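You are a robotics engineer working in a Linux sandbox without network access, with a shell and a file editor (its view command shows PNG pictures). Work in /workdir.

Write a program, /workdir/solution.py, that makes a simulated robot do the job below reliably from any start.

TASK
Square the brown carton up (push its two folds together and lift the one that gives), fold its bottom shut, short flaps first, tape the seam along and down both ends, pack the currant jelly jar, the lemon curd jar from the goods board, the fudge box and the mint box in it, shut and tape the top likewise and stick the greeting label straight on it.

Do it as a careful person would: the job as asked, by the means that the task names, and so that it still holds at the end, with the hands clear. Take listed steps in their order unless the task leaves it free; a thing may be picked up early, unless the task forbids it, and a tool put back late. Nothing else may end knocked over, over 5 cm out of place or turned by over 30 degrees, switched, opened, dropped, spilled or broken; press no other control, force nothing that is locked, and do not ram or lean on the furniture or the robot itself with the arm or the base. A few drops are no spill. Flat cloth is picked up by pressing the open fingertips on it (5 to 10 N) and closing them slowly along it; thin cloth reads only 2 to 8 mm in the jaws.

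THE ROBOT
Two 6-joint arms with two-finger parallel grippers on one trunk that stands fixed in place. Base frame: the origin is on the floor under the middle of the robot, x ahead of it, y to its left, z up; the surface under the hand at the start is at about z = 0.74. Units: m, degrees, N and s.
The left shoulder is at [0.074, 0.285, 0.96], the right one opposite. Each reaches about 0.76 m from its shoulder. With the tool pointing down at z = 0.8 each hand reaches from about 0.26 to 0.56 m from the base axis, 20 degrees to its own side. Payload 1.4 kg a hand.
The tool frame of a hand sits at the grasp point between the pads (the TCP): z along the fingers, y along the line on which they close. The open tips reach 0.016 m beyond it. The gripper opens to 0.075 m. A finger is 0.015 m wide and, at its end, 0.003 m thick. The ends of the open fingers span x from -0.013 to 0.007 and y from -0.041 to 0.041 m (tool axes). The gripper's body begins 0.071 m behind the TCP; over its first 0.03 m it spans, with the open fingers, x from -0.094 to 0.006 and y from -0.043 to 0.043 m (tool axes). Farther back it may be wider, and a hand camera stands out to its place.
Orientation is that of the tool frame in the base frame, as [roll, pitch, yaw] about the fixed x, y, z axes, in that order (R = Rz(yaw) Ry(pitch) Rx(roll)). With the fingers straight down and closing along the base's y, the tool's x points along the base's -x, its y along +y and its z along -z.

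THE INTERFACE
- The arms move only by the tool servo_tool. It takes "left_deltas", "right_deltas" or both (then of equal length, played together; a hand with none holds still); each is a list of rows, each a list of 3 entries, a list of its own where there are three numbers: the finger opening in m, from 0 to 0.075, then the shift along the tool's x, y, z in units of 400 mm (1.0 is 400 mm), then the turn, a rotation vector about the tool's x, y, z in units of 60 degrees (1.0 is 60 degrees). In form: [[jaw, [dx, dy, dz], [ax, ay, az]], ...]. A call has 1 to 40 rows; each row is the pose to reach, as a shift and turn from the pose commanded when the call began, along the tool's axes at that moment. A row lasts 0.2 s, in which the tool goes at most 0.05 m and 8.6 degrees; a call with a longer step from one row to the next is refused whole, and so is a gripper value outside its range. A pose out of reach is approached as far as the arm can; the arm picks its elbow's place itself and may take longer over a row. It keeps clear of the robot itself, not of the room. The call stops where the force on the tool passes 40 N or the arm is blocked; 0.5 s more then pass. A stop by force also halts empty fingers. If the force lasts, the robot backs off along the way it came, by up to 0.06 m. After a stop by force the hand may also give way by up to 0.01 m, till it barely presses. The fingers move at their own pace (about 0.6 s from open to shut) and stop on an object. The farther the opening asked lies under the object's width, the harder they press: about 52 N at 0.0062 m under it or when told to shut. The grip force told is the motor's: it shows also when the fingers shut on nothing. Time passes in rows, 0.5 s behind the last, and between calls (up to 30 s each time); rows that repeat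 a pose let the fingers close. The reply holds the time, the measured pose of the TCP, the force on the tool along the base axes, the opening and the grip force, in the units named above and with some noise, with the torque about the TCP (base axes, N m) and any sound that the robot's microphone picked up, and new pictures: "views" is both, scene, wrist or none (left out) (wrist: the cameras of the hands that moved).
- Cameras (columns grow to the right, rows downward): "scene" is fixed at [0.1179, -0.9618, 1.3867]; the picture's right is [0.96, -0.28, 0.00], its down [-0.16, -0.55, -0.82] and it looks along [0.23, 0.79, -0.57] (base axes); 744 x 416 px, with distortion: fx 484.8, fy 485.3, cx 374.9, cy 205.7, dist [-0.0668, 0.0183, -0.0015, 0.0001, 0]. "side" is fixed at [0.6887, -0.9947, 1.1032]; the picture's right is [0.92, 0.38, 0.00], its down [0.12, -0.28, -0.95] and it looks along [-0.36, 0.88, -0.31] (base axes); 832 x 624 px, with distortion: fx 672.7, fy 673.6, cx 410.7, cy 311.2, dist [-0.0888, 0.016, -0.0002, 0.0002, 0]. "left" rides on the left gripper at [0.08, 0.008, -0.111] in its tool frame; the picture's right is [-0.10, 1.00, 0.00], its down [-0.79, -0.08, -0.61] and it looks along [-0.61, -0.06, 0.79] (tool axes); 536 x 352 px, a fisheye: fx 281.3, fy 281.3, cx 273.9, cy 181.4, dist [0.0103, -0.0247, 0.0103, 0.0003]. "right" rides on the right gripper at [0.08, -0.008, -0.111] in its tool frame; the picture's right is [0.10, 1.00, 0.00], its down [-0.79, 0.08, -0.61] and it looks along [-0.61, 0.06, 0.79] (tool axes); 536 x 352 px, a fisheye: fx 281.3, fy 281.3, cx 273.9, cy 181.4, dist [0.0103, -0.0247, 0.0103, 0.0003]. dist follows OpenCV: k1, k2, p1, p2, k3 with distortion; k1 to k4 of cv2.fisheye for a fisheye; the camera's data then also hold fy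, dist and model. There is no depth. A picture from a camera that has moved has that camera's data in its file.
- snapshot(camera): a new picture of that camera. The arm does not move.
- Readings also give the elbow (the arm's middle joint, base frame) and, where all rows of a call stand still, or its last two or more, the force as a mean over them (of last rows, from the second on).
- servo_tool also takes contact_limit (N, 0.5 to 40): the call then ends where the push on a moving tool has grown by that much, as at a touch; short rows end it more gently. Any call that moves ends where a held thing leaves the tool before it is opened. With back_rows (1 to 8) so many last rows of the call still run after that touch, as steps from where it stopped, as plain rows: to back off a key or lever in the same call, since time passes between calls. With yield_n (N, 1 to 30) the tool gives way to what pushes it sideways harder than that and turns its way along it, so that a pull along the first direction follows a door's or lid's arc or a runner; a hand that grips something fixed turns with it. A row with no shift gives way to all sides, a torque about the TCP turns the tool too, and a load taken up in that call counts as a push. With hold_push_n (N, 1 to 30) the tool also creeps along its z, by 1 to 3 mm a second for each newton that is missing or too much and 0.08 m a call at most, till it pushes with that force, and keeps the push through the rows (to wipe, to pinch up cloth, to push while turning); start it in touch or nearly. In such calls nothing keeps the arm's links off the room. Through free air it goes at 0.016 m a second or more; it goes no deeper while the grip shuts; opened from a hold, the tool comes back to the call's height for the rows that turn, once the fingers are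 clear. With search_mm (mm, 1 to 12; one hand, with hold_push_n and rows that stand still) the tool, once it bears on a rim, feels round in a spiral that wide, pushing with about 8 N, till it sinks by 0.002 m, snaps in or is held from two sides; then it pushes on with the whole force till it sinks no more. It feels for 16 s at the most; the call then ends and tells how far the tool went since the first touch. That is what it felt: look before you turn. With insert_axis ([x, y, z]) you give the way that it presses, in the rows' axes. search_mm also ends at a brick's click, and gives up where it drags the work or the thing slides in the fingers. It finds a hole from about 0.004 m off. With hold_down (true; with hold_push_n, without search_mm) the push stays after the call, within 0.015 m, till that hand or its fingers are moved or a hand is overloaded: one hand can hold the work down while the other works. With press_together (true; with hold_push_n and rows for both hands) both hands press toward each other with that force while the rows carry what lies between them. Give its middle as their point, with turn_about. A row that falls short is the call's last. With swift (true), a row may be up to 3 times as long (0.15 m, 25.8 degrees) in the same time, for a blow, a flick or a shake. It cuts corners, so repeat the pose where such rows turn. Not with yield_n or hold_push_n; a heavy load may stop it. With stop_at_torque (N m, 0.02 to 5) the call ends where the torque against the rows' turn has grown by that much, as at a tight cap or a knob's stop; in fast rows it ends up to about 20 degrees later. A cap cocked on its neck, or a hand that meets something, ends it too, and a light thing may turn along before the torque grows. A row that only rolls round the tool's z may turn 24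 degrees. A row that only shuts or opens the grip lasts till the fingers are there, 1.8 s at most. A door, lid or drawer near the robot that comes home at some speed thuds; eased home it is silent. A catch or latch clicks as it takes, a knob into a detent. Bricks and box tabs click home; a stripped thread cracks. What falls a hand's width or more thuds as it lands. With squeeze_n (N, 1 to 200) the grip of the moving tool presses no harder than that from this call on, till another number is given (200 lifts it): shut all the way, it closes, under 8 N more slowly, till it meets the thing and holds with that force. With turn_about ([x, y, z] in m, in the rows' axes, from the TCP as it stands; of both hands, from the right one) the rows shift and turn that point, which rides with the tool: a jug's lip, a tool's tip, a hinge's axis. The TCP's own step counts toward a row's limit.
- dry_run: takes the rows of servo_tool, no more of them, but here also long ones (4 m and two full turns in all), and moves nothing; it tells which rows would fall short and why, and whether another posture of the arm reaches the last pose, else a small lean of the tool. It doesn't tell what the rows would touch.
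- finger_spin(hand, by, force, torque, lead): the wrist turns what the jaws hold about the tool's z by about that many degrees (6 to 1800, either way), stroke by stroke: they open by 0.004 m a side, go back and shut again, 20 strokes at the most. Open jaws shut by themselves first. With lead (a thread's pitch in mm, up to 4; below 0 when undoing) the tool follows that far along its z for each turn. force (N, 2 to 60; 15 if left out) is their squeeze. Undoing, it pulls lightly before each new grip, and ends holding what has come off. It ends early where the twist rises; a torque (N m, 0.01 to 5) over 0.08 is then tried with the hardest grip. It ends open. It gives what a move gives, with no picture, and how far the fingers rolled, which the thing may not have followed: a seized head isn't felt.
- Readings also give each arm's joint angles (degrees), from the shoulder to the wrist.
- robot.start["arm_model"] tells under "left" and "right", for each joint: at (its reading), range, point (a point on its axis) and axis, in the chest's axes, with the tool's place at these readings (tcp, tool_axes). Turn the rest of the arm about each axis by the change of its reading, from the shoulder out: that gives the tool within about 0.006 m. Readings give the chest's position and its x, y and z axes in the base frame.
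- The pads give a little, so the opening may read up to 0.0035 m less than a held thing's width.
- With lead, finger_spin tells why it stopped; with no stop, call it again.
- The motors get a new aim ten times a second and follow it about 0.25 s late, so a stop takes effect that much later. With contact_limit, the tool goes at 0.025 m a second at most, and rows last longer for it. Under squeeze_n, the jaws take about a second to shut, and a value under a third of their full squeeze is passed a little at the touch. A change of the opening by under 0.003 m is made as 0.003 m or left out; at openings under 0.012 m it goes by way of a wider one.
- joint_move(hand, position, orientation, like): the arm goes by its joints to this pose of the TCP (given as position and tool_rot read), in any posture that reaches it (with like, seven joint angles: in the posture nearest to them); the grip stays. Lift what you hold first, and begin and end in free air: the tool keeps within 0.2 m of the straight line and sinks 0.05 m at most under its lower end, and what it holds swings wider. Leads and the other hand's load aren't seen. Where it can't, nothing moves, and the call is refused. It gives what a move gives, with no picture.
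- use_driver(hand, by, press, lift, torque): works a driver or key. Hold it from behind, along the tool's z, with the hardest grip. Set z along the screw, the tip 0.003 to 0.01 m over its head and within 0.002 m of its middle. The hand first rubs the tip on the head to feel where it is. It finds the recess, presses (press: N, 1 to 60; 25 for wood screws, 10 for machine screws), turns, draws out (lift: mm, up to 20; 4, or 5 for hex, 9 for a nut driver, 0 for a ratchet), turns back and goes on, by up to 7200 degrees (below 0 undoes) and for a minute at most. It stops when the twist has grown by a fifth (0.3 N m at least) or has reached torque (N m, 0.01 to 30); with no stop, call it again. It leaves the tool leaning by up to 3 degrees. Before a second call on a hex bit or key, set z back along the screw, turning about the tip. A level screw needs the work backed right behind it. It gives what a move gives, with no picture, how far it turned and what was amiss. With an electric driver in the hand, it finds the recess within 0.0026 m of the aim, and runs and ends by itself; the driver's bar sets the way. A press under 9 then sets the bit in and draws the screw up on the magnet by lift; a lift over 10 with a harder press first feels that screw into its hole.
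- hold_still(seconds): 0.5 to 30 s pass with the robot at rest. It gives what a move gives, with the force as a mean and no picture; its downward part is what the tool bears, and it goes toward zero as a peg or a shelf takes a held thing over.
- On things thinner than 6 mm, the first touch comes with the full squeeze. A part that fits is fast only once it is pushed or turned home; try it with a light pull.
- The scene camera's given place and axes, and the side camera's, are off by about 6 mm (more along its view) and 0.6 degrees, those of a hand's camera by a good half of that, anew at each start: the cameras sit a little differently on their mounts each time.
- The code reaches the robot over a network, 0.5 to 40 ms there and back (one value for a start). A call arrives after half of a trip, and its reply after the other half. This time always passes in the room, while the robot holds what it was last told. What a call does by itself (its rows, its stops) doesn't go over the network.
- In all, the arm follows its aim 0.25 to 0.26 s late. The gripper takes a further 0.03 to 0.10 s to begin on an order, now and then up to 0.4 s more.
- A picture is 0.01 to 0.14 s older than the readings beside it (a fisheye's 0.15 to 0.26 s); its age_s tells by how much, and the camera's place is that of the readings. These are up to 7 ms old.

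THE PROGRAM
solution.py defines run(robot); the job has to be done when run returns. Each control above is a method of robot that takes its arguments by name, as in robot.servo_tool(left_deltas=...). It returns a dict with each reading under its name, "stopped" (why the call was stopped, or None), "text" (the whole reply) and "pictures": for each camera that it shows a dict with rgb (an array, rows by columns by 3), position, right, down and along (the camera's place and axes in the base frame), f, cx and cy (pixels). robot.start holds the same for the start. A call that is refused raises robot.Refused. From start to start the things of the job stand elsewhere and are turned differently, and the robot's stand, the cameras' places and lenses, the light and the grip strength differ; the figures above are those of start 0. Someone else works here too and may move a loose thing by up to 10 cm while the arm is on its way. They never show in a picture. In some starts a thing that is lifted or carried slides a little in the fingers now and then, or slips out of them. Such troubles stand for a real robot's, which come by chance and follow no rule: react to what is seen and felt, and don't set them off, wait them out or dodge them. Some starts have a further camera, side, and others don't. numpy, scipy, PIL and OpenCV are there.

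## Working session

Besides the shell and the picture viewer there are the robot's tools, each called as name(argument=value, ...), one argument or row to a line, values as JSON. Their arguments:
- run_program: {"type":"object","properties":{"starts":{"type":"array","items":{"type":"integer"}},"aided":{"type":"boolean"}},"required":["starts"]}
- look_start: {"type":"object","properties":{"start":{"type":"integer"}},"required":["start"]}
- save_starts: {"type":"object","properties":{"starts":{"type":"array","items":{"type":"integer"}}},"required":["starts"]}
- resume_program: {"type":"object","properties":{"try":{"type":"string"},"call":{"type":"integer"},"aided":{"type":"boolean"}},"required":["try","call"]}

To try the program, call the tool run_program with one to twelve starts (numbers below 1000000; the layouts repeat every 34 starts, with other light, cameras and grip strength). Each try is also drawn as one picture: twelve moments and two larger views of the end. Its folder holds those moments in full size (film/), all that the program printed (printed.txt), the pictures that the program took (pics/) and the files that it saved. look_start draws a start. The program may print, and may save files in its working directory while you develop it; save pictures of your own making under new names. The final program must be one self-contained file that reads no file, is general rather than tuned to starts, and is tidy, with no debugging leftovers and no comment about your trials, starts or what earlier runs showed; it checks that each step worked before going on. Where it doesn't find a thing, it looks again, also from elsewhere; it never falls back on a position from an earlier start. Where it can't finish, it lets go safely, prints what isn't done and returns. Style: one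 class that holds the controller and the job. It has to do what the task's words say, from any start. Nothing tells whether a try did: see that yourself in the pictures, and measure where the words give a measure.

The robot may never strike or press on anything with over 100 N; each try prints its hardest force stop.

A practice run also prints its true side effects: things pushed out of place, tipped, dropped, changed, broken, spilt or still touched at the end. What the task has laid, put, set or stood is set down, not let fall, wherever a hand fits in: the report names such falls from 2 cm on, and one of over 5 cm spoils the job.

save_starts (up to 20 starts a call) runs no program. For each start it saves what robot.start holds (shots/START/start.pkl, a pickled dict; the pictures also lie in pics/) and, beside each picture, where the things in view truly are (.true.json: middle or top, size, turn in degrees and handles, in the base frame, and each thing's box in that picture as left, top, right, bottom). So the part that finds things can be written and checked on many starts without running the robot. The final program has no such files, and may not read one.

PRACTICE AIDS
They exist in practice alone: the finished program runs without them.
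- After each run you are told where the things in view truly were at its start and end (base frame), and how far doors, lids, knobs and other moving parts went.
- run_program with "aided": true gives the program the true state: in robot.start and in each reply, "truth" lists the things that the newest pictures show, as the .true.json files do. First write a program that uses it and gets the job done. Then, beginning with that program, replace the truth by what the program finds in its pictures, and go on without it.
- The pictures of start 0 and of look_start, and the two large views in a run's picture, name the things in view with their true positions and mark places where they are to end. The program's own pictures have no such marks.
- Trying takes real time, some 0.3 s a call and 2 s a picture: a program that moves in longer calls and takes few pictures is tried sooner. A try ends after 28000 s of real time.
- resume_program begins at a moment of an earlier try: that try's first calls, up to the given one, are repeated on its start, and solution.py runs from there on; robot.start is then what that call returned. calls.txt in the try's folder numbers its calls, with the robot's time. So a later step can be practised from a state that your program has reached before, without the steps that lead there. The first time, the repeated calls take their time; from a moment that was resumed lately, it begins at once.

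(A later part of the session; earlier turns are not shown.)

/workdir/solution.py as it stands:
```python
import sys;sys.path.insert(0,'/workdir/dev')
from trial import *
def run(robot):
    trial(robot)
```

```bash
cd /workdir && cat src/74_fold.py src/76_tape.py
```

```text
    # ------------------------------------------------------------------ folding the flaps

    def other_plates(self, end, side):
        """The carton's parts but for one flap, and the goods in it, as they stand."""
        return [box for name, box in self.obstacles.items()
                if name.startswith(("carton",) + self.packed) and name != f"carton {end} {side}"]

    @staticmethod
    def rolling(choice, angle):
        """Tool poses, in the upright flap's frame: they bend it gripped, then press it on with the outer fingertip."""
        along, first_slant, roll, last_slant, last_bend = choice
        t, opened = np.clip((angle - GRIPPED) / 30, 0, 1), angle > GRIPPED
        axes = (spin(0, min(angle, GRIPPED) * (1 - t) + last_bend * t) @ spin(1, first_slant * (1 - t) + last_slant * t)
                @ DOWN @ spin(2, roll))
        spot = np.multiply.outer(along, EX) + spin(0, angle) @ [0, 0.002 * opened, np.interp(angle, [55, 125], [0.056, 0.052])]
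        return pose(spot, axes) @ pose(np.multiply.outer(opened * (roll / 90 - 1), 0.015 * EY) - TIP * UP)

    def plan_crease(self, end, side, last):
        """Which hand is to crease a short flap, and how."""
        upright = self.at["carton"] @ self.flap(end, side, 0, self.shear)
        choice = options(np.linspace(-0.06, 0.06, 9), np.arange(-60, 61, 10), [0, 180], np.arange(-40, 41, 10), [-20, -5, 10, 25])
        choice = choice[:, np.abs(choice[1] - choice[3]) <= 30]
        first = self.bends[end, side]
        tools = [upright @ self.rolling(choice, max(a, first)) for a in (0, 28, GRIPPED, GRIPPED + 1, 70, 85, last)]
        tools = np.stack([backed(tools[0], 0.035)] + tools + [shifted(tools[-2], 0.025 * UP)], 1)
        plans = []
        for hand in HANDS:
            margin = self.solve(hand, tools)[1].min(1)
            able = np.flatnonzero(margin >= min(margin.max() - 3, 3))
            fit = self.fitting(tools[able], self.other_plates(end, side), 0.03, 4).min(1)
            cost = 0.00002 * np.abs(choice[1] - choice[3])[able] + 0.02 * np.abs(choice[0, able])
            best, worth = self.choose(hand, tools[able], cost, np.minimum(fit, 0.012), jaw=0.03, ignore=("carton",) + self.packed,
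                                      other=False)
            plans.append(SimpleNamespace(hand=hand, choice=choice[:, able[best]], upright=upright, worth=worth))
        return max(plans, key=lambda plan: plan.worth)

    def crease(self, end, side, last):
        """Bend a short flap in past flat and hold it there, so that it stays low when it springs back."""
        plan, first = self.plan_crease(end, side, last), self.bends[end, side]
        hand = plan.hand

        def way(*angles):
            return {hand: [plan.upright @ self.rolling(plan.choice, angle) for angle in angles]}

        tool = way(first)[hand][0]
        self.make_way(hand, np.array(way(first, 55, last)[hand]))
        if first > GRIPPED:
            self.go(hand, shifted(tool, 0.03 * UP), 0.03)
        elif self.take_flap(hand, tool, end, side, 0.03):
            self.bearing[hand] = place(inverse(tool), plan.upright[:3, 3])
            self.lean(**{hand: -7 * UP})
            self.line(**way(*np.linspace(first, GRIPPED, 5)[1:]), speed=0.05, turn_speed=25)
        else:
            return
        first = max(first, GRIPPED)
        self.jaw[hand], self.bearing[hand] = 0.03, np.array([0, 0.015 * (1 - plan.choice[2] / 90), TIP])
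        self.line(**way(first + 2), speed=0.03, hold=2, push={hand: -6 * UP - plan.upright[:3, 1]})
        self.line(**way(*np.linspace(first, last, 8)[1:]), speed=0.04, turn_speed=25, hold=1, push={hand: -6 * UP})
        self.robot.hold_still(seconds=SETTING_TIME)
        back = way(last - 15, 85)[hand]
        self.line(**{hand: back + [shifted(back[1], 0.025 * UP)]}, speed=0.06, push={hand: [0 * UP] * 3})
        self.bearing[hand] = TIP * UP
        self.bends[end, side], self.shear = 0.6 * last, np.clip(self.shear, -4, 4)

    def seam(self, end):
        """A frame on the middle of the shut upper end: x along the seam to the left, z up."""
        frame = self.at["carton"]
        return pose(frame[:3, 3] + SHUT * UP, spin(2, heading(frame[:3, 0])))

    def plan_long(self, end, side, other):
        """How the left hand is to grip a long flap so that it can bend it nearly flat."""
        frame, first = self.at["carton"], self.bends[end, side]
        grips, (along, reach, _, _) = self.flap_grips(side, [0.045, 0.055], np.arange(-100, 101, 10))
        tools = np.stack([frame @ self.flap(end, side, max(a, first), self.shear) @ grips for a in (0, 25, 50, 78)], 1)
        others = self.other_plates(end, side)
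        fit = np.minimum(self.fitting(tools[:, 0], others + [self.obstacles[f"carton {end} {side}"]], 0.035),
                         2 * self.fitting(tools[:, 1:3], others, 0.004).min(1) + 0.004)
        fit = np.minimum(fit, self.fitting(tools[:, 3], [block(frame, [0.217, 0.157, 0.1])], 0.004) + 0.01)
        tools = np.concatenate([backed(tools[:, :1], 0.04), tools], 1)
        best, worth = self.choose("left", tools, 0.05 * (0.055 - reach), np.minimum(fit, 0.012), jaw=0.004,
                                  ignore=("carton",) + self.packed, other=other)
        return SimpleNamespace(grip=grips[best], worth=worth)

    def plan_holding(self, end):
        """Where the right hand's open fingertips hold both short flaps down, clear of the far long flap."""
        seam = self.seam(end)
        rims = [FLAP * np.sin(np.radians(min(self.bends[end, side], 90))) for side in ("left", "right")]
        across, pitch, turn = options([0.01, 0.02, 0.03], np.arange(5, 31, 5), [-12, 0, 12])
        spots = np.c_[0 * across + (rims[0] - rims[1]) / 2, across, 0 * across - 0.011]
        tools = seam @ tip_at(spots, attitude(turn - 90, pitch))
        tools = np.stack([shifted(tools, 0.05 * UP), tools], 1)
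        walls = [box for name, box in self.obstacles.items() if name.endswith(("front", "back"))]
        cost = 0.1 * np.abs(across - 0.02) + 0.0001 * (np.abs(pitch - 20) + 2 * np.abs(turn))
        best, worth = self.choose("right", tools, cost, np.minimum(self.fitting(tools, walls, OPEN).min(1), 0.008), jaw=OPEN,
                                  ignore=("carton",) + self.packed, other=False)
        return SimpleNamespace(tool=tools[best, 1], worth=worth)

    def fold_long(self, end, side, holding):
        """Bend a long flap over the short ones and hold it there; the right hand may keep those down at first."""
        frame, first = self.at["carton"], self.bends[end, side]
        if holding:
            hold = self.plan_holding(end).tool
            self.make_way("right", hold)
            self.go("right", shifted(hold, 0.05 * UP), OPEN)
            self.settle("right")
            self.line(right=shifted(hold, -(hold[:3, 3] - self.seam(end)[:3, 3]) @ frame[:3, 0] * frame[:3, 0]), speed=0.04,
                      push={"right": -2.5 * UP})
        else:
            self.rest("right")
        grip = self.plan_long(end, side, True).grip

        def way(*angles):
            return [frame @ self.flap(end, side, angle, self.shear) @ grip for angle in angles]

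        taken = self.take_flap("left", way(first)[0], end, side, 0.03)
        if taken:
            self.bearing["left"] = place(inverse(grip), np.clip(grip[0, 3], -0.06, 0.06) * EX)
            self.lean(left=-4 * UP)
            self.line(left=way(*np.linspace(first, max(first, 45), 6)[1:]), speed=0.05, turn_speed=25)
        if holding:
            self.line(right=shifted(backed(self.aimed("right"), 0.1), 0.01 * UP), push={"right": 0 * UP})
        if taken:
            self.line(left=way(55, 65, 78), speed=0.05, turn_speed=25)
            self.robot.hold_still(seconds=SETTING_TIME)
            self.line(left=way(65, 47), speed=0.05, push={"left": 0 * UP})
            self.bends.update({(end, side): 44.0, (end, "left"): 84.0, (end, "right"): 84.0})
            self.note("carton", frame)
            self.leave("left", 0.025, self.off_flap("left", way(47)[0], end, side))

    def fold(self, end):
        """Fold one end's flaps in, the short ones first, each till it stays far enough down."""
        far, near = ("front", "back") if end == "bottom" else ("back", "front")
        over_jars = 105 if end == "top" else 122
        for side, last in (("left", over_jars), ("right", 122), (far, 78), (near, 78)):
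            for attempt in range(5):
                if self.bends[end, side] > 0.6 * last - (13 if last == 78 else 9):
                    break
                if attempt == 4:
                    raise Unfinished(f"a {end} flap does not stay down")
                self.bring(end, 0.04, 14)
                if last == 78:
                    self.fold_long(end, side, side == far)
                else:
                    self.crease(end, side, last)
                self.inspect(self.at["carton"], 8 if last > 78 else 0, [(end, side)])

    # ------------------------------------------------------------------ taping

    @staticmethod
    def gun_grips(taping):
        """Tool poses in the gun's frame, the best first: those for taping, or all that reach it where it lies."""
        pitch, roll = np.transpose([(12, 180), (5, 180), (19, 180)] if taping else
                                   [(35, 0), (25, 0), (45, 0), (12, 180), (15, 0), (25, 180), (0, 180), (5, 0), (-15, 180)])
        return pose([-0.087, -0.024, 0.029], attitude(0, pitch, roll))

    def plan_gun(self, frames, taping):
        """The right hand's best grip on the gun at each of some frames, and its worth."""
        grips = self.gun_grips(taping)
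        tools = np.array(frames) @ grips[:, None]
        tools = np.concatenate([tools, backed(tools, 0.06)], 1)
        best, worth = self.choose("right", tools, 0.001 * np.arange(len(grips)), 0.012, jaw=0.05, skip=FINGERTIPS,
                                  ignore=["tape gun"], other=False)
        return SimpleNamespace(hand="right", grip=grips[best], worth=worth)

    def parking_place(self):
        """A place near the gun's own where it can be taken in the grip for taping."""
        home = self.at["tape gun"]
        x, y, turn = options(np.arange(max(self.edge + 0.1, 0.32), 0.53, 0.02), home[1, 3] + np.arange(-0.1, 0.07, 0.02),
                             np.arange(65, 116, 10))
        frames = pose(np.c_[x, y, 0 * x + TABLE], spin(2, turn + np.degrees(np.arctan2(y + 0.3, x - 0.06))))
        points = place(frames, GUN_BALLS[:, :3])
        cartons = [block(frame, [0.22, 0.16, 0.3]) for frame in (self.at["carton"], self.work_places("top")[0][0])]
        room = np.min([self.room(points, ("tape gun",)) - 0.05] + [self.distance(points, box).min(-1) - 0.14 for box in cartons], 0)
        here, there = (self.solve("right", at @ self.gun_grips(False))[1] for at in (home, frames[:, None]))
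        ease = np.minimum(np.minimum(here, there).max(1), self.solve("right", frames[:, None] @ self.gun_grips(True))[1].max(1))
        return frames[np.argmax(np.minimum(ease, 15) * 0.005 + np.minimum(room, 0) - 0.1 * np.abs(y - home[1, 3]))]

    def take_gun(self, taping, also=()):
        """Pick the tape gun up by its handle, in a grip that serves at other frames too."""
        for attempt in range(3):
            grip = self.reach_for("tape gun", lambda: self.plan_gun([self.at["tape gun"], *also], taping), 0.05, 0.06).grip
            tool = self.at["tape gun"] @ grip
            if self.grasp("right", tool, 0.022, 200, 0.06):
                self.gun_home = self.at["tape gun"] if self.gun_home is None else self.gun_home
                self.take("tape gun", "right", inverse(grip), 0.46, GUN_BALLS, (-0.01, -0.015, 0.029))
                self.line(right=shifted(tool, 0.04 * UP), speed=0.05, hold=1)
                return
        raise Unfinished("the tape gun cannot be gripped")

    def put_down(self, hand, frame, jaw, back=0.06):
        """Set what a hand bears down at a frame and let go of it."""
        load = self.load[hand]
        tool = frame @ inverse(load.frame)
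        self.make_way(hand, tool)
        self.go(hand, shifted(tool, 0.03 * UP), speed=0.15)
        self.settle(hand, within=0.004, tries=1)
        self.line(**{hand: shifted(tool, 0.002 * UP)}, speed=0.025)
        self.load[hand] = None
        self.line(**{hand: tool}, hold=2, push={hand: -UP})
        self.leave(hand, jaw, backed(tool, back))
        self.note(load.name, frame)

    def move_gun(self, frame):
        self.take_gun(False, [frame])
        self.put_down("right", frame, 0.05)

    def rolling_gun(self, seam, stops):
        """Tool poses that have the roller's axis at places (along, up) of the seam's frame, the gun leaning onward."""
        along, up, lean = np.transpose(stops)
        axes = spin(1, lean) @ aim(EY, -UP)
        return seam @ pose(np.stack([along, 0 * along, up], -1), axes) @ pose(-ROLLER) @ inverse(self.load["right"].frame)

    def plan_shutting(self, seam, other):
        """Where the left hand's open fingertips press both long flaps down, out of the gun's way."""
        along, pitch, turn = options([0.04, 0.055, 0.07], np.arange(20, 56, 5), [-15, 0, 15])
        tools = seam @ tip_at(np.outer(along, EX), attitude(180 + turn, pitch))
        cost = 0.1 * np.abs(along - 0.05) + 0.0001 * (np.abs(pitch - 38) + 2 * np.abs(turn))
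        best, worth = self.choose("left", np.stack([shifted(tools, z * UP) for z in (0.08, 0)], 1), cost, 0.012, jaw=OPEN,
                                  ignore=("carton",) + self.packed, other=other)
        return SimpleNamespace(tool=tools[best], worth=worth)

    def plan_steadying(self, seam, stops):
        """Where a left fingertip, leaning enough to grip, holds the carton down: as near the seam as the gun allows."""
        along, across, yaw, roll = options(np.arange(0.03, 0.091, 0.015), np.arange(-0.056, 0, 0.012), np.arange(90, 161, 5), [90, -90])
        tools = seam @ tip_at(np.c_[along, across, 0 * along], attitude(yaw, 49, roll))
        balls = self.arm_balls("left", self.solve("left", tools)[0], 0, FINGERTIPS)
        gap = np.min([self.apart("left", *balls, other) for other in self.solve("right", self.rolling_gun(seam, stops))[0]], 0)
        aside = shifted(tools, np.outer(-0.058 - across, seam[:3, 1]) + 0.02 * UP)
        cost = 0.04 * along - 0.3 * across - np.minimum(gap, 0.018) - 2 * np.minimum(gap, 0.006)
        best, worth = self.choose("left", np.stack([aside, tools], 1), cost, 0.012, jaw=0, skip=FINGERTIPS,
                                  ignore=("carton",) + self.packed, other=False)
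        return SimpleNamespace(tool=tools[best], aside=aside[best], worth=min(worth, gap[best]))

    def steady(self, plan):
        self.line(left=shifted(plan.tool, 0.012 * UP), speed=0.08)
        self.line(left=plan.tool, speed=0.025)
        self.lean(left=-STEADYING * UP)

    def unsteady(self, plan):
        self.lean(left=0 * UP)
        self.line(left=[shifted(plan.tool, 0.015 * UP), plan.aside])

    def roll(self, seam, stops, speed=0.025, hold=0):
        """Move the gun through stops; says how many stretches of tape were heard to come off."""
        heard = len(self.sounds)
        if not self.line(right=self.rolling_gun(seam, stops), speed=speed, hold=hold):
            raise Unfinished("the tape gun was stopped")
        return self.sounds[heard:].count("rip")

    def bear(self, seam, onward, down):
        """Press the roller on the carton while the left hand holds against it; says whether tape came off."""
        heard, force, weight = len(self.sounds), onward * seam[:3, 0], self.push["left"][2] * UP
        self.lean(left=weight - 0.85 * force * weight.any(), right=force - down * UP, rows=5)
        return "rip" in self.sounds[heard:]

    def stamp(self, seam, stop, onward, down):
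        """Bring the roller up to the carton and press until the tape takes: 1 if it does, else 0."""
        self.settle("right", within=0.003)
        self.roll(seam, [stop], 0.02)
        return int(any(self.bear(seam, force * onward, force * down) for force in (5.5, 7)))

    def tack(self, end):
        """Press the long flaps flat and fix them with a short strip, since tape takes only on a shut carton."""
        seam, r = self.seam(end), ROLLER_RADIUS
        start, stop = (-SEAM_END, r, FIRST_LEAN), (0.0, r, FIRST_LEAN)
        hold = self.plan_shutting(seam, self.solve("right", self.rolling_gun(seam, [stop]))[0][0]).tool
        self.go("left", shifted(hold, 0.08 * UP), OPEN)
        self.settle("left")
        self.line(left=shifted(hold, 0.02 * UP), speed=0.04, push={"left": -5 * UP})
        self.jaw["left"] = 0.026
        self.line(left=shifted(hold, 0.002 * UP), speed=0.02, hold=3, push={"left": -HOLDING * UP})
        if self.miss("left")[2] > 0.012:
            raise Unfinished("the flaps do not go down")
        self.bends.update({(end, side): 90.0 for side in HINGE})
        self.note("carton", self.at["carton"])
        self.go("right", self.rolling_gun(seam, [np.add(start, [0, 0.016, 0])])[0])
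        self.stamp(seam, start, 0, 1)
        self.bear(seam, 0.8, 7)
        stretches = self.roll(seam, [stop])
        self.bear(seam, 0, 0)
        self.roll(seam, [(-0.02, r + 0.03, FIRST_LEAN), (-0.1, r + 0.09, FIRST_LEAN)], 0.1)
        self.line(left=shifted(hold, 0.012 * UP), speed=0.02, push={"left": 0 * UP})
        self.line(left=shifted(hold, 0.06 * UP))
        if stretches < 3:
            raise Unfinished(f"the tape does not take on the {end}")
        self.tacked += (end,)

    def tape_wall(self, seam, onward, lean, depths):
        """Press the roller on an end wall and roll it through depths: the seam's frame as felt, and the stretches laid."""
        wall = -onward * END_WALL
        stretches = self.stamp(seam, (wall, depths[0], lean), onward, 0)
        seam = shifted(seam, np.clip(self.miss("right") @ seam[:3, 0] - 0.003 * onward, -0.006, 0.006) * seam[:3, 0])
        for depth in depths[1:]:
            stretches += self.roll(seam, [(wall, depth, lean)], 0.02, 1) if stretches < 3 else 0
        return seam, stretches

    def lay_tape(self, end):
        """Run the gun up one end wall, along the seam and down the other, and cut."""
        seam, r, wall, first, last, deep, high = self.seam(end), ROLLER_RADIUS, END_WALL, FIRST_LEAN, LAST_LEAN, -0.054, -0.012
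        at_first = self.plan_steadying(seam, [(-wall, deep, first), (-wall, high, first)])
        at_last = self.plan_steadying(seam, [(wall + 0.012, high, last), (wall, deep, last), (wall, deep, 34)])
        self.go("right", self.rolling_gun(seam, [(-wall - 0.015, deep, first)])[0])
        self.go("left", at_first.aside, 0)
        self.steady(at_first)
        heard = len(self.sounds)
        seam, rising = self.tape_wall(seam, 1, first, (deep, high, high + 0.006))
        self.bear(seam, 0, 0)
        self.unsteady(at_first)
        self.go("left", at_last.aside)
        self.roll(seam, [(-wall - 0.006, high, first), (-wall - 0.002, r + 0.004, first), (-SEAM_END, r + 0.012, first)], 0.04)
        self.stamp(seam, (-SEAM_END, r, first), 0, 1)
        self.bear(seam, 0.8, 7)
        self.roll(seam, [(-0.02, r, first + 5), (0.04, r, 35), (SEAM_END, r, last - 4)], hold=1)
        self.bear(seam, 0, 0)
        self.roll(seam, [(SEAM_END + 0.005, r + 0.005, last), (wall + 0.012, r, last), (wall + 0.012, high, last)], 0.04)
        self.steady(at_last)
        seam, sinking = self.tape_wall(seam, -1, last, (high, deep, deep - 0.006))
        laid = self.sounds[heard:]
        whole = min(rising, sinking) >= 3 and "snap" not in laid[laid.index("rip"):]
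        heard = len(self.sounds)
        for lean in (40, 34, 28, 22):
            self.roll(seam, [(wall + 0.0003 * (42 - lean), deep, lean)], 0.02, 1)
            if "snap" in self.sounds[heard:]:
                break
        self.bear(seam, 0, 0)
        self.unsteady(at_last)
        self.roll(seam, [(wall + 0.025, deep, 35), (wall + 0.025, 0.04, 35)], 0.06)
        if not whole:
            raise Unfinished(f"the tape on the {end} is not whole")
        self.taped += (end,)

    def tape(self, end):
        """Shut an end's folded flaps and tape them."""
        if end in self.taped:
            return
        if end not in self.tacked:
            self.fold(end)
        self.bring(end, 0.03, taping=True)
        self.rest("left")
        if self.gun_home is None or self.plan_gun([self.at["tape gun"]], True).worth < 0.002:
            self.move_gun(self.parking_place())
        self.take_gun(True)
        self.bearing["right"] = place(self.load["right"].frame, ROLLER)
        if end not in self.tacked:
            self.tack(end)
        self.lay_tape(end)
        self.rest("left")
        self.put_down("right", self.at["tape gun"], 0.05)
        self.inspect(self.at["carton"])

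    def return_gun(self):
        """Put the tape gun back where it lay."""
        for attempt in range(3):
            self.move_gun(self.gun_home)
            off = inverse(self.gun_home) @ self.locate("tape gun", "right")
            if np.linalg.norm(off[:2, 3]) < 0.02 and abs(heading(off[:3, 0])) < 12:
                return
        raise Unfinished("the tape gun does not come to lie in its place")
```

```bash
cd /workdir && cat src/20_move.py
```

```text
    # ------------------------------------------------------------------ motion

    def command(self, hand, q):
        """The pose to send so that the soft arm comes to rest at the true joint angles q."""
        lead = self.burden(hand, q) / JOINT_STIFFNESS
        strain = np.linalg.norm((self.jacobian(hand, q) @ lead).reshape(2, 3), axis=1) / GREATEST_LEAD
        q = (q - self.offset[hand] - self.give(hand, q) + self.trim[hand] + JOINT_LAG * self.sense[hand]
             + lead / max(1, *strain))
        q = np.clip(q, JOINT_RANGE[:, 0] + 0.01, JOINT_RANGE[:, 1] - 0.01)
        return inverse(self.stand[hand]) @ self.forward(hand, q)

    def play(self, paths, hold=0, push=None, **options):
        """Run joint paths of equal length, a row for each entry; False if the robot stopped short.

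        push gives for each hand the force (N) that it is to exert by the end, or a list of forces along the way.
        """
        rows = {}
        for hand, path in paths.items():
            rows[hand], last = [], self.goal[hand]
            forces = np.vstack([self.push[hand], (push or {}).get(hand, self.push[hand])])
            for k, q in enumerate(list(path) + [path[-1]] * hold):
                at = (len(forces) - 1) * (k + 1) / len(path)
                self.push[hand] = np.array([np.interp(at, np.arange(len(forces)), part) for part in forces.T])
                self.sense[hand] = np.clip(self.sense[hand] + (q - last) / JOINT_LAG, -1, 1)
                rows[hand].append(self.command(hand, q))
                last = q
        if not self.send(rows, **options):
            return False
        for hand, path in paths.items():
            self.goal[hand] = path[-1]
        return True

    def send(self, rows, last_jaw=None, **options):
        """Run rows of commanded poses; with last_jaw the fingers change their opening only at the end."""
        rows = self.thinned(rows)
        count = len(next(iter(rows.values())))
        size = -(-count // -(-count // 40))
        for first in range(0, count, size):
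            deltas = {}
            for hand, poses in rows.items():
                local = inverse(self.sent[hand]) @ np.array(poses[first:first + size])
                deltas[hand + "_deltas"] = []
                for k, step in enumerate(local, first):
                    if last_jaw is not None and k >= count - 3:
                        self.jaw[hand] = last_jaw
                    turn = np.degrees(rotvec(step[:3, :3]))
                    deltas[hand + "_deltas"].append([float(self.jaw[hand]), (step[:3, 3] / 0.4).tolist(), (turn / 60).tolist()])
            self.reply = self.robot.servo_tool(**deltas, **options)
            for line in re.findall("heard: (.*)", self.reply["text"]):
                self.sounds += re.findall("[a-z]+", line)
            lost = [h for h in HANDS if self.load[h] is not None and self.width(h) < 0.6 * self.load[h].width - 0.0005]
            if lost:
                self.lose(lost[0])
            if self.reply["stopped"] or "out of reach" in self.reply["text"]:
                self.resync(HANDS if self.reply["stopped"] else rows)
                return False
            for hand in rows:
                self.sent[hand] = rows[hand][first:first + size][-1]
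        return True

    def lose(self, hand):
        """A thing has slipped out of a hand: it is to be looked for below."""
        load, self.load[hand] = self.load[hand], None
        frame = self.tool(hand) @ load.frame
        self.resync(HANDS)
        if load.name != "carton":
            frame = pose(np.r_[frame[:2, 3], self.at[load.name][2, 3]], spin(2, heading(frame[:3, 0])))
        self.note(load.name, frame)
        raise Unfinished(f"the {load.name} has slipped out of the {hand} hand")

    def thinned(self, rows):
        """The same rows with more put in wherever a step is longer than the robot takes."""
        out = {hand: [] for hand in rows}
        last = {hand: self.sent[hand] for hand in rows}
        for step in zip(*rows.values()):
            step = dict(zip(rows, step))
            count = max(self.row_count(last[hand], step[hand], 0.245, 42) for hand in rows)
            for hand in rows:
                out[hand] += [blend(last[hand], step[hand], (i + 1) / count) for i in range(count)]
            last = step
        return out

    @staticmethod
    def row_count(a, b, speed, turn_speed):
        shift = np.linalg.norm(b[:3, 3] - a[:3, 3]) / speed
        turn = np.degrees(np.linalg.norm(rotvec(b[:3, :3] @ a[:3, :3].T))) / turn_speed
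        return max(1, int(np.ceil(max(shift, turn) / 0.2 - 1e-6)))

    def resync(self, hands):
        """After a stop the robot's aim is unknown: set it anew where the arms have come to rest."""
        for hand in hands:
            self.push[hand], self.trim[hand], self.sense[hand] = np.zeros(3), np.zeros(6), np.zeros(6)
            self.goal[hand] = self.joints(hand)
            anew = self.sent[hand] = self.command(hand, self.goal[hand])
            angles = Rotation.from_matrix(anew[:3, :3]).as_euler("xyz", degrees=True)
            try:
                self.reply = self.robot.joint_move(hand=hand, position=anew[:3, 3].tolist(), orientation=angles.tolist(),
                                                   like=list(self.reply[hand + "_joint angles"]))
            except self.robot.Refused:
                self.sent[hand] = self.read_pose(hand)

    def line(self, left=None, right=None, speed=0.1, turn_speed=35, **options):
        """Move through tool poses in straight pieces; given both, the hands keep in step."""
        stops = {h: np.reshape(p, (-1, 4, 4)) for h, p in zip(HANDS, (left, right)) if p is not None}
        paths, last = {h: [] for h in stops}, {h: self.aimed(h) for h in stops}
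        for step in zip(*stops.values()):
            step = dict(zip(stops, step))
            count = max(self.row_count(last[h], step[h], speed, turn_speed) for h in stops)
            for h in stops:
                q, margin = self.solve(h, np.array([blend(last[h], step[h], (i + 1) / count) for i in range(count)]))
                if margin.min() < -6:
                    raise Unfinished(f"a place is out of the {h} arm's reach")
                paths[h] += list(q)
            last = step
        return self.play(paths, **options)

    @staticmethod
    def feasible(plan, what):
        if plan.worth < -0.05:
            raise Unfinished(f"the arms cannot {what}")
        return plan

    def sweep(self, corners, speed=0.22, **options):
        """Move one or both arms through joint-space corners."""
        paths = {}
        for hand, points in corners.items():
            q = np.vstack([np.linspace(a, b, 30)[1:] for a, b in zip(points, points[1:])])
            q = np.vstack([points[0], q])
            tools = self.forward(hand, q)
            shift = np.linalg.norm(np.diff(tools[:, :3, 3], axis=0), axis=1) / speed
            turn = np.linalg.norm(rotvec(tools[1:, :3, :3] @ np.swapaxes(tools[:-1, :3, :3], 1, 2)), axis=1) / 0.68
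            paths[hand] = (q, np.r_[0, np.cumsum(np.maximum(shift, turn) + 1e-9)])
        count = int(max(clock[-1] for _, clock in paths.values()) / 0.2) + 1
        return self.play({hand: np.array([np.interp(np.linspace(0, clock[-1], count + 1)[1:], clock, q[:, j])
                                          for j in range(6)]).T for hand, (q, clock) in paths.items()}, **options)

    def go(self, hand, tool, jaw=None, speed=0.22, hold=0, **options):
        """Bring a hand to a pose by a way that keeps clear of all obstacles."""
        target, margin = self.solve(hand, tool)
        if margin < -2:
            raise Unfinished(f"a place is out of the {hand} arm's reach")
        widest = self.jaw[hand] if jaw is None else max(jaw, self.jaw[hand])
        corners = self.route(hand, target, jaw=widest, **options)
        self.trim[hand] = np.zeros(6)
        if not self.sweep({hand: corners}, speed, hold=2 if jaw not in (None, self.jaw[hand]) else hold, last_jaw=jaw):
            raise Unfinished(f"the {hand} arm was stopped on its way")

    def settle(self, *hands, within=0.002, tries=2):
        """Shake the joints' friction out of free hands until they stand where they were asked to."""
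        for attempt in range(tries):
            off = [h for h in hands if np.linalg.norm(self.miss(h)) > within]
            if not off:
                return
            rows = {}
            for hand in off:
                self.trim[hand] += 0.6 * (self.goal[hand] - self.joints(hand)) * (attempt > 0)
                way = np.where(self.sense[hand] < 0, -1, 1)
                self.sense[hand] = np.zeros(6)
                rows[hand] = [self.command(hand, self.goal[hand] - size * way * JOINT_LAG)
                              for size in (2.3, -2.3, 1.8, -1.5, 1.2, -1.0, 0)]
            self.send(rows)

    def lean(self, rows=4, **push):
        """Let standing hands exert forces."""
        return self.play({hand: [self.goal[hand]] * rows for hand in push}, push=push)

    def miss(self, hand):
        """How far the point that bears on the work stands from where it was asked to."""
        return place(self.tool(hand), self.bearing[hand]) - place(self.aimed(hand), self.bearing[hand])

    def grip(self, hand, jaw, rows=4, **options):
        self.jaw[hand] = jaw
        self.play({hand: [self.goal[hand]]}, hold=rows - 1, **options)
        return self.width(hand)

    def rest(self, *hands):
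        """Take hands out of the way, high on their own sides."""
        for hand in hands:
            self.go(hand, self.forward(hand, np.radians(REST[hand])))

    def make_way(self, hand, tools):
        """Send the other arm to rest if it stands near poses that this one is to take."""
        if self.apart(hand, *self.arm_balls(hand, self.solve(hand, tools)[0])).min() < 0.06:
            self.rest(MATE[hand])

    def point(self, hand, local=TIP * UP):
        """Where a point of the tool is now."""
        return place(self.tool(hand), local)
```

```bash
cd /workdir && python3 dev/build.py && cat dev/build.py
```

```text
import glob,sys,os
_s=''.join(open(f).read() for f in sorted(glob.glob('/workdir/src/*.py')))
_p='/workdir/solution.py' if len(sys.argv)>1 else '/workdir/dev/packer.py'
if not os.path.exists(_p) or open(_p).read()!=_s:open(f'{_p}.{os.getpid()}','w').write(_s);os.replace(f'{_p}.{os.getpid()}',_p)
```

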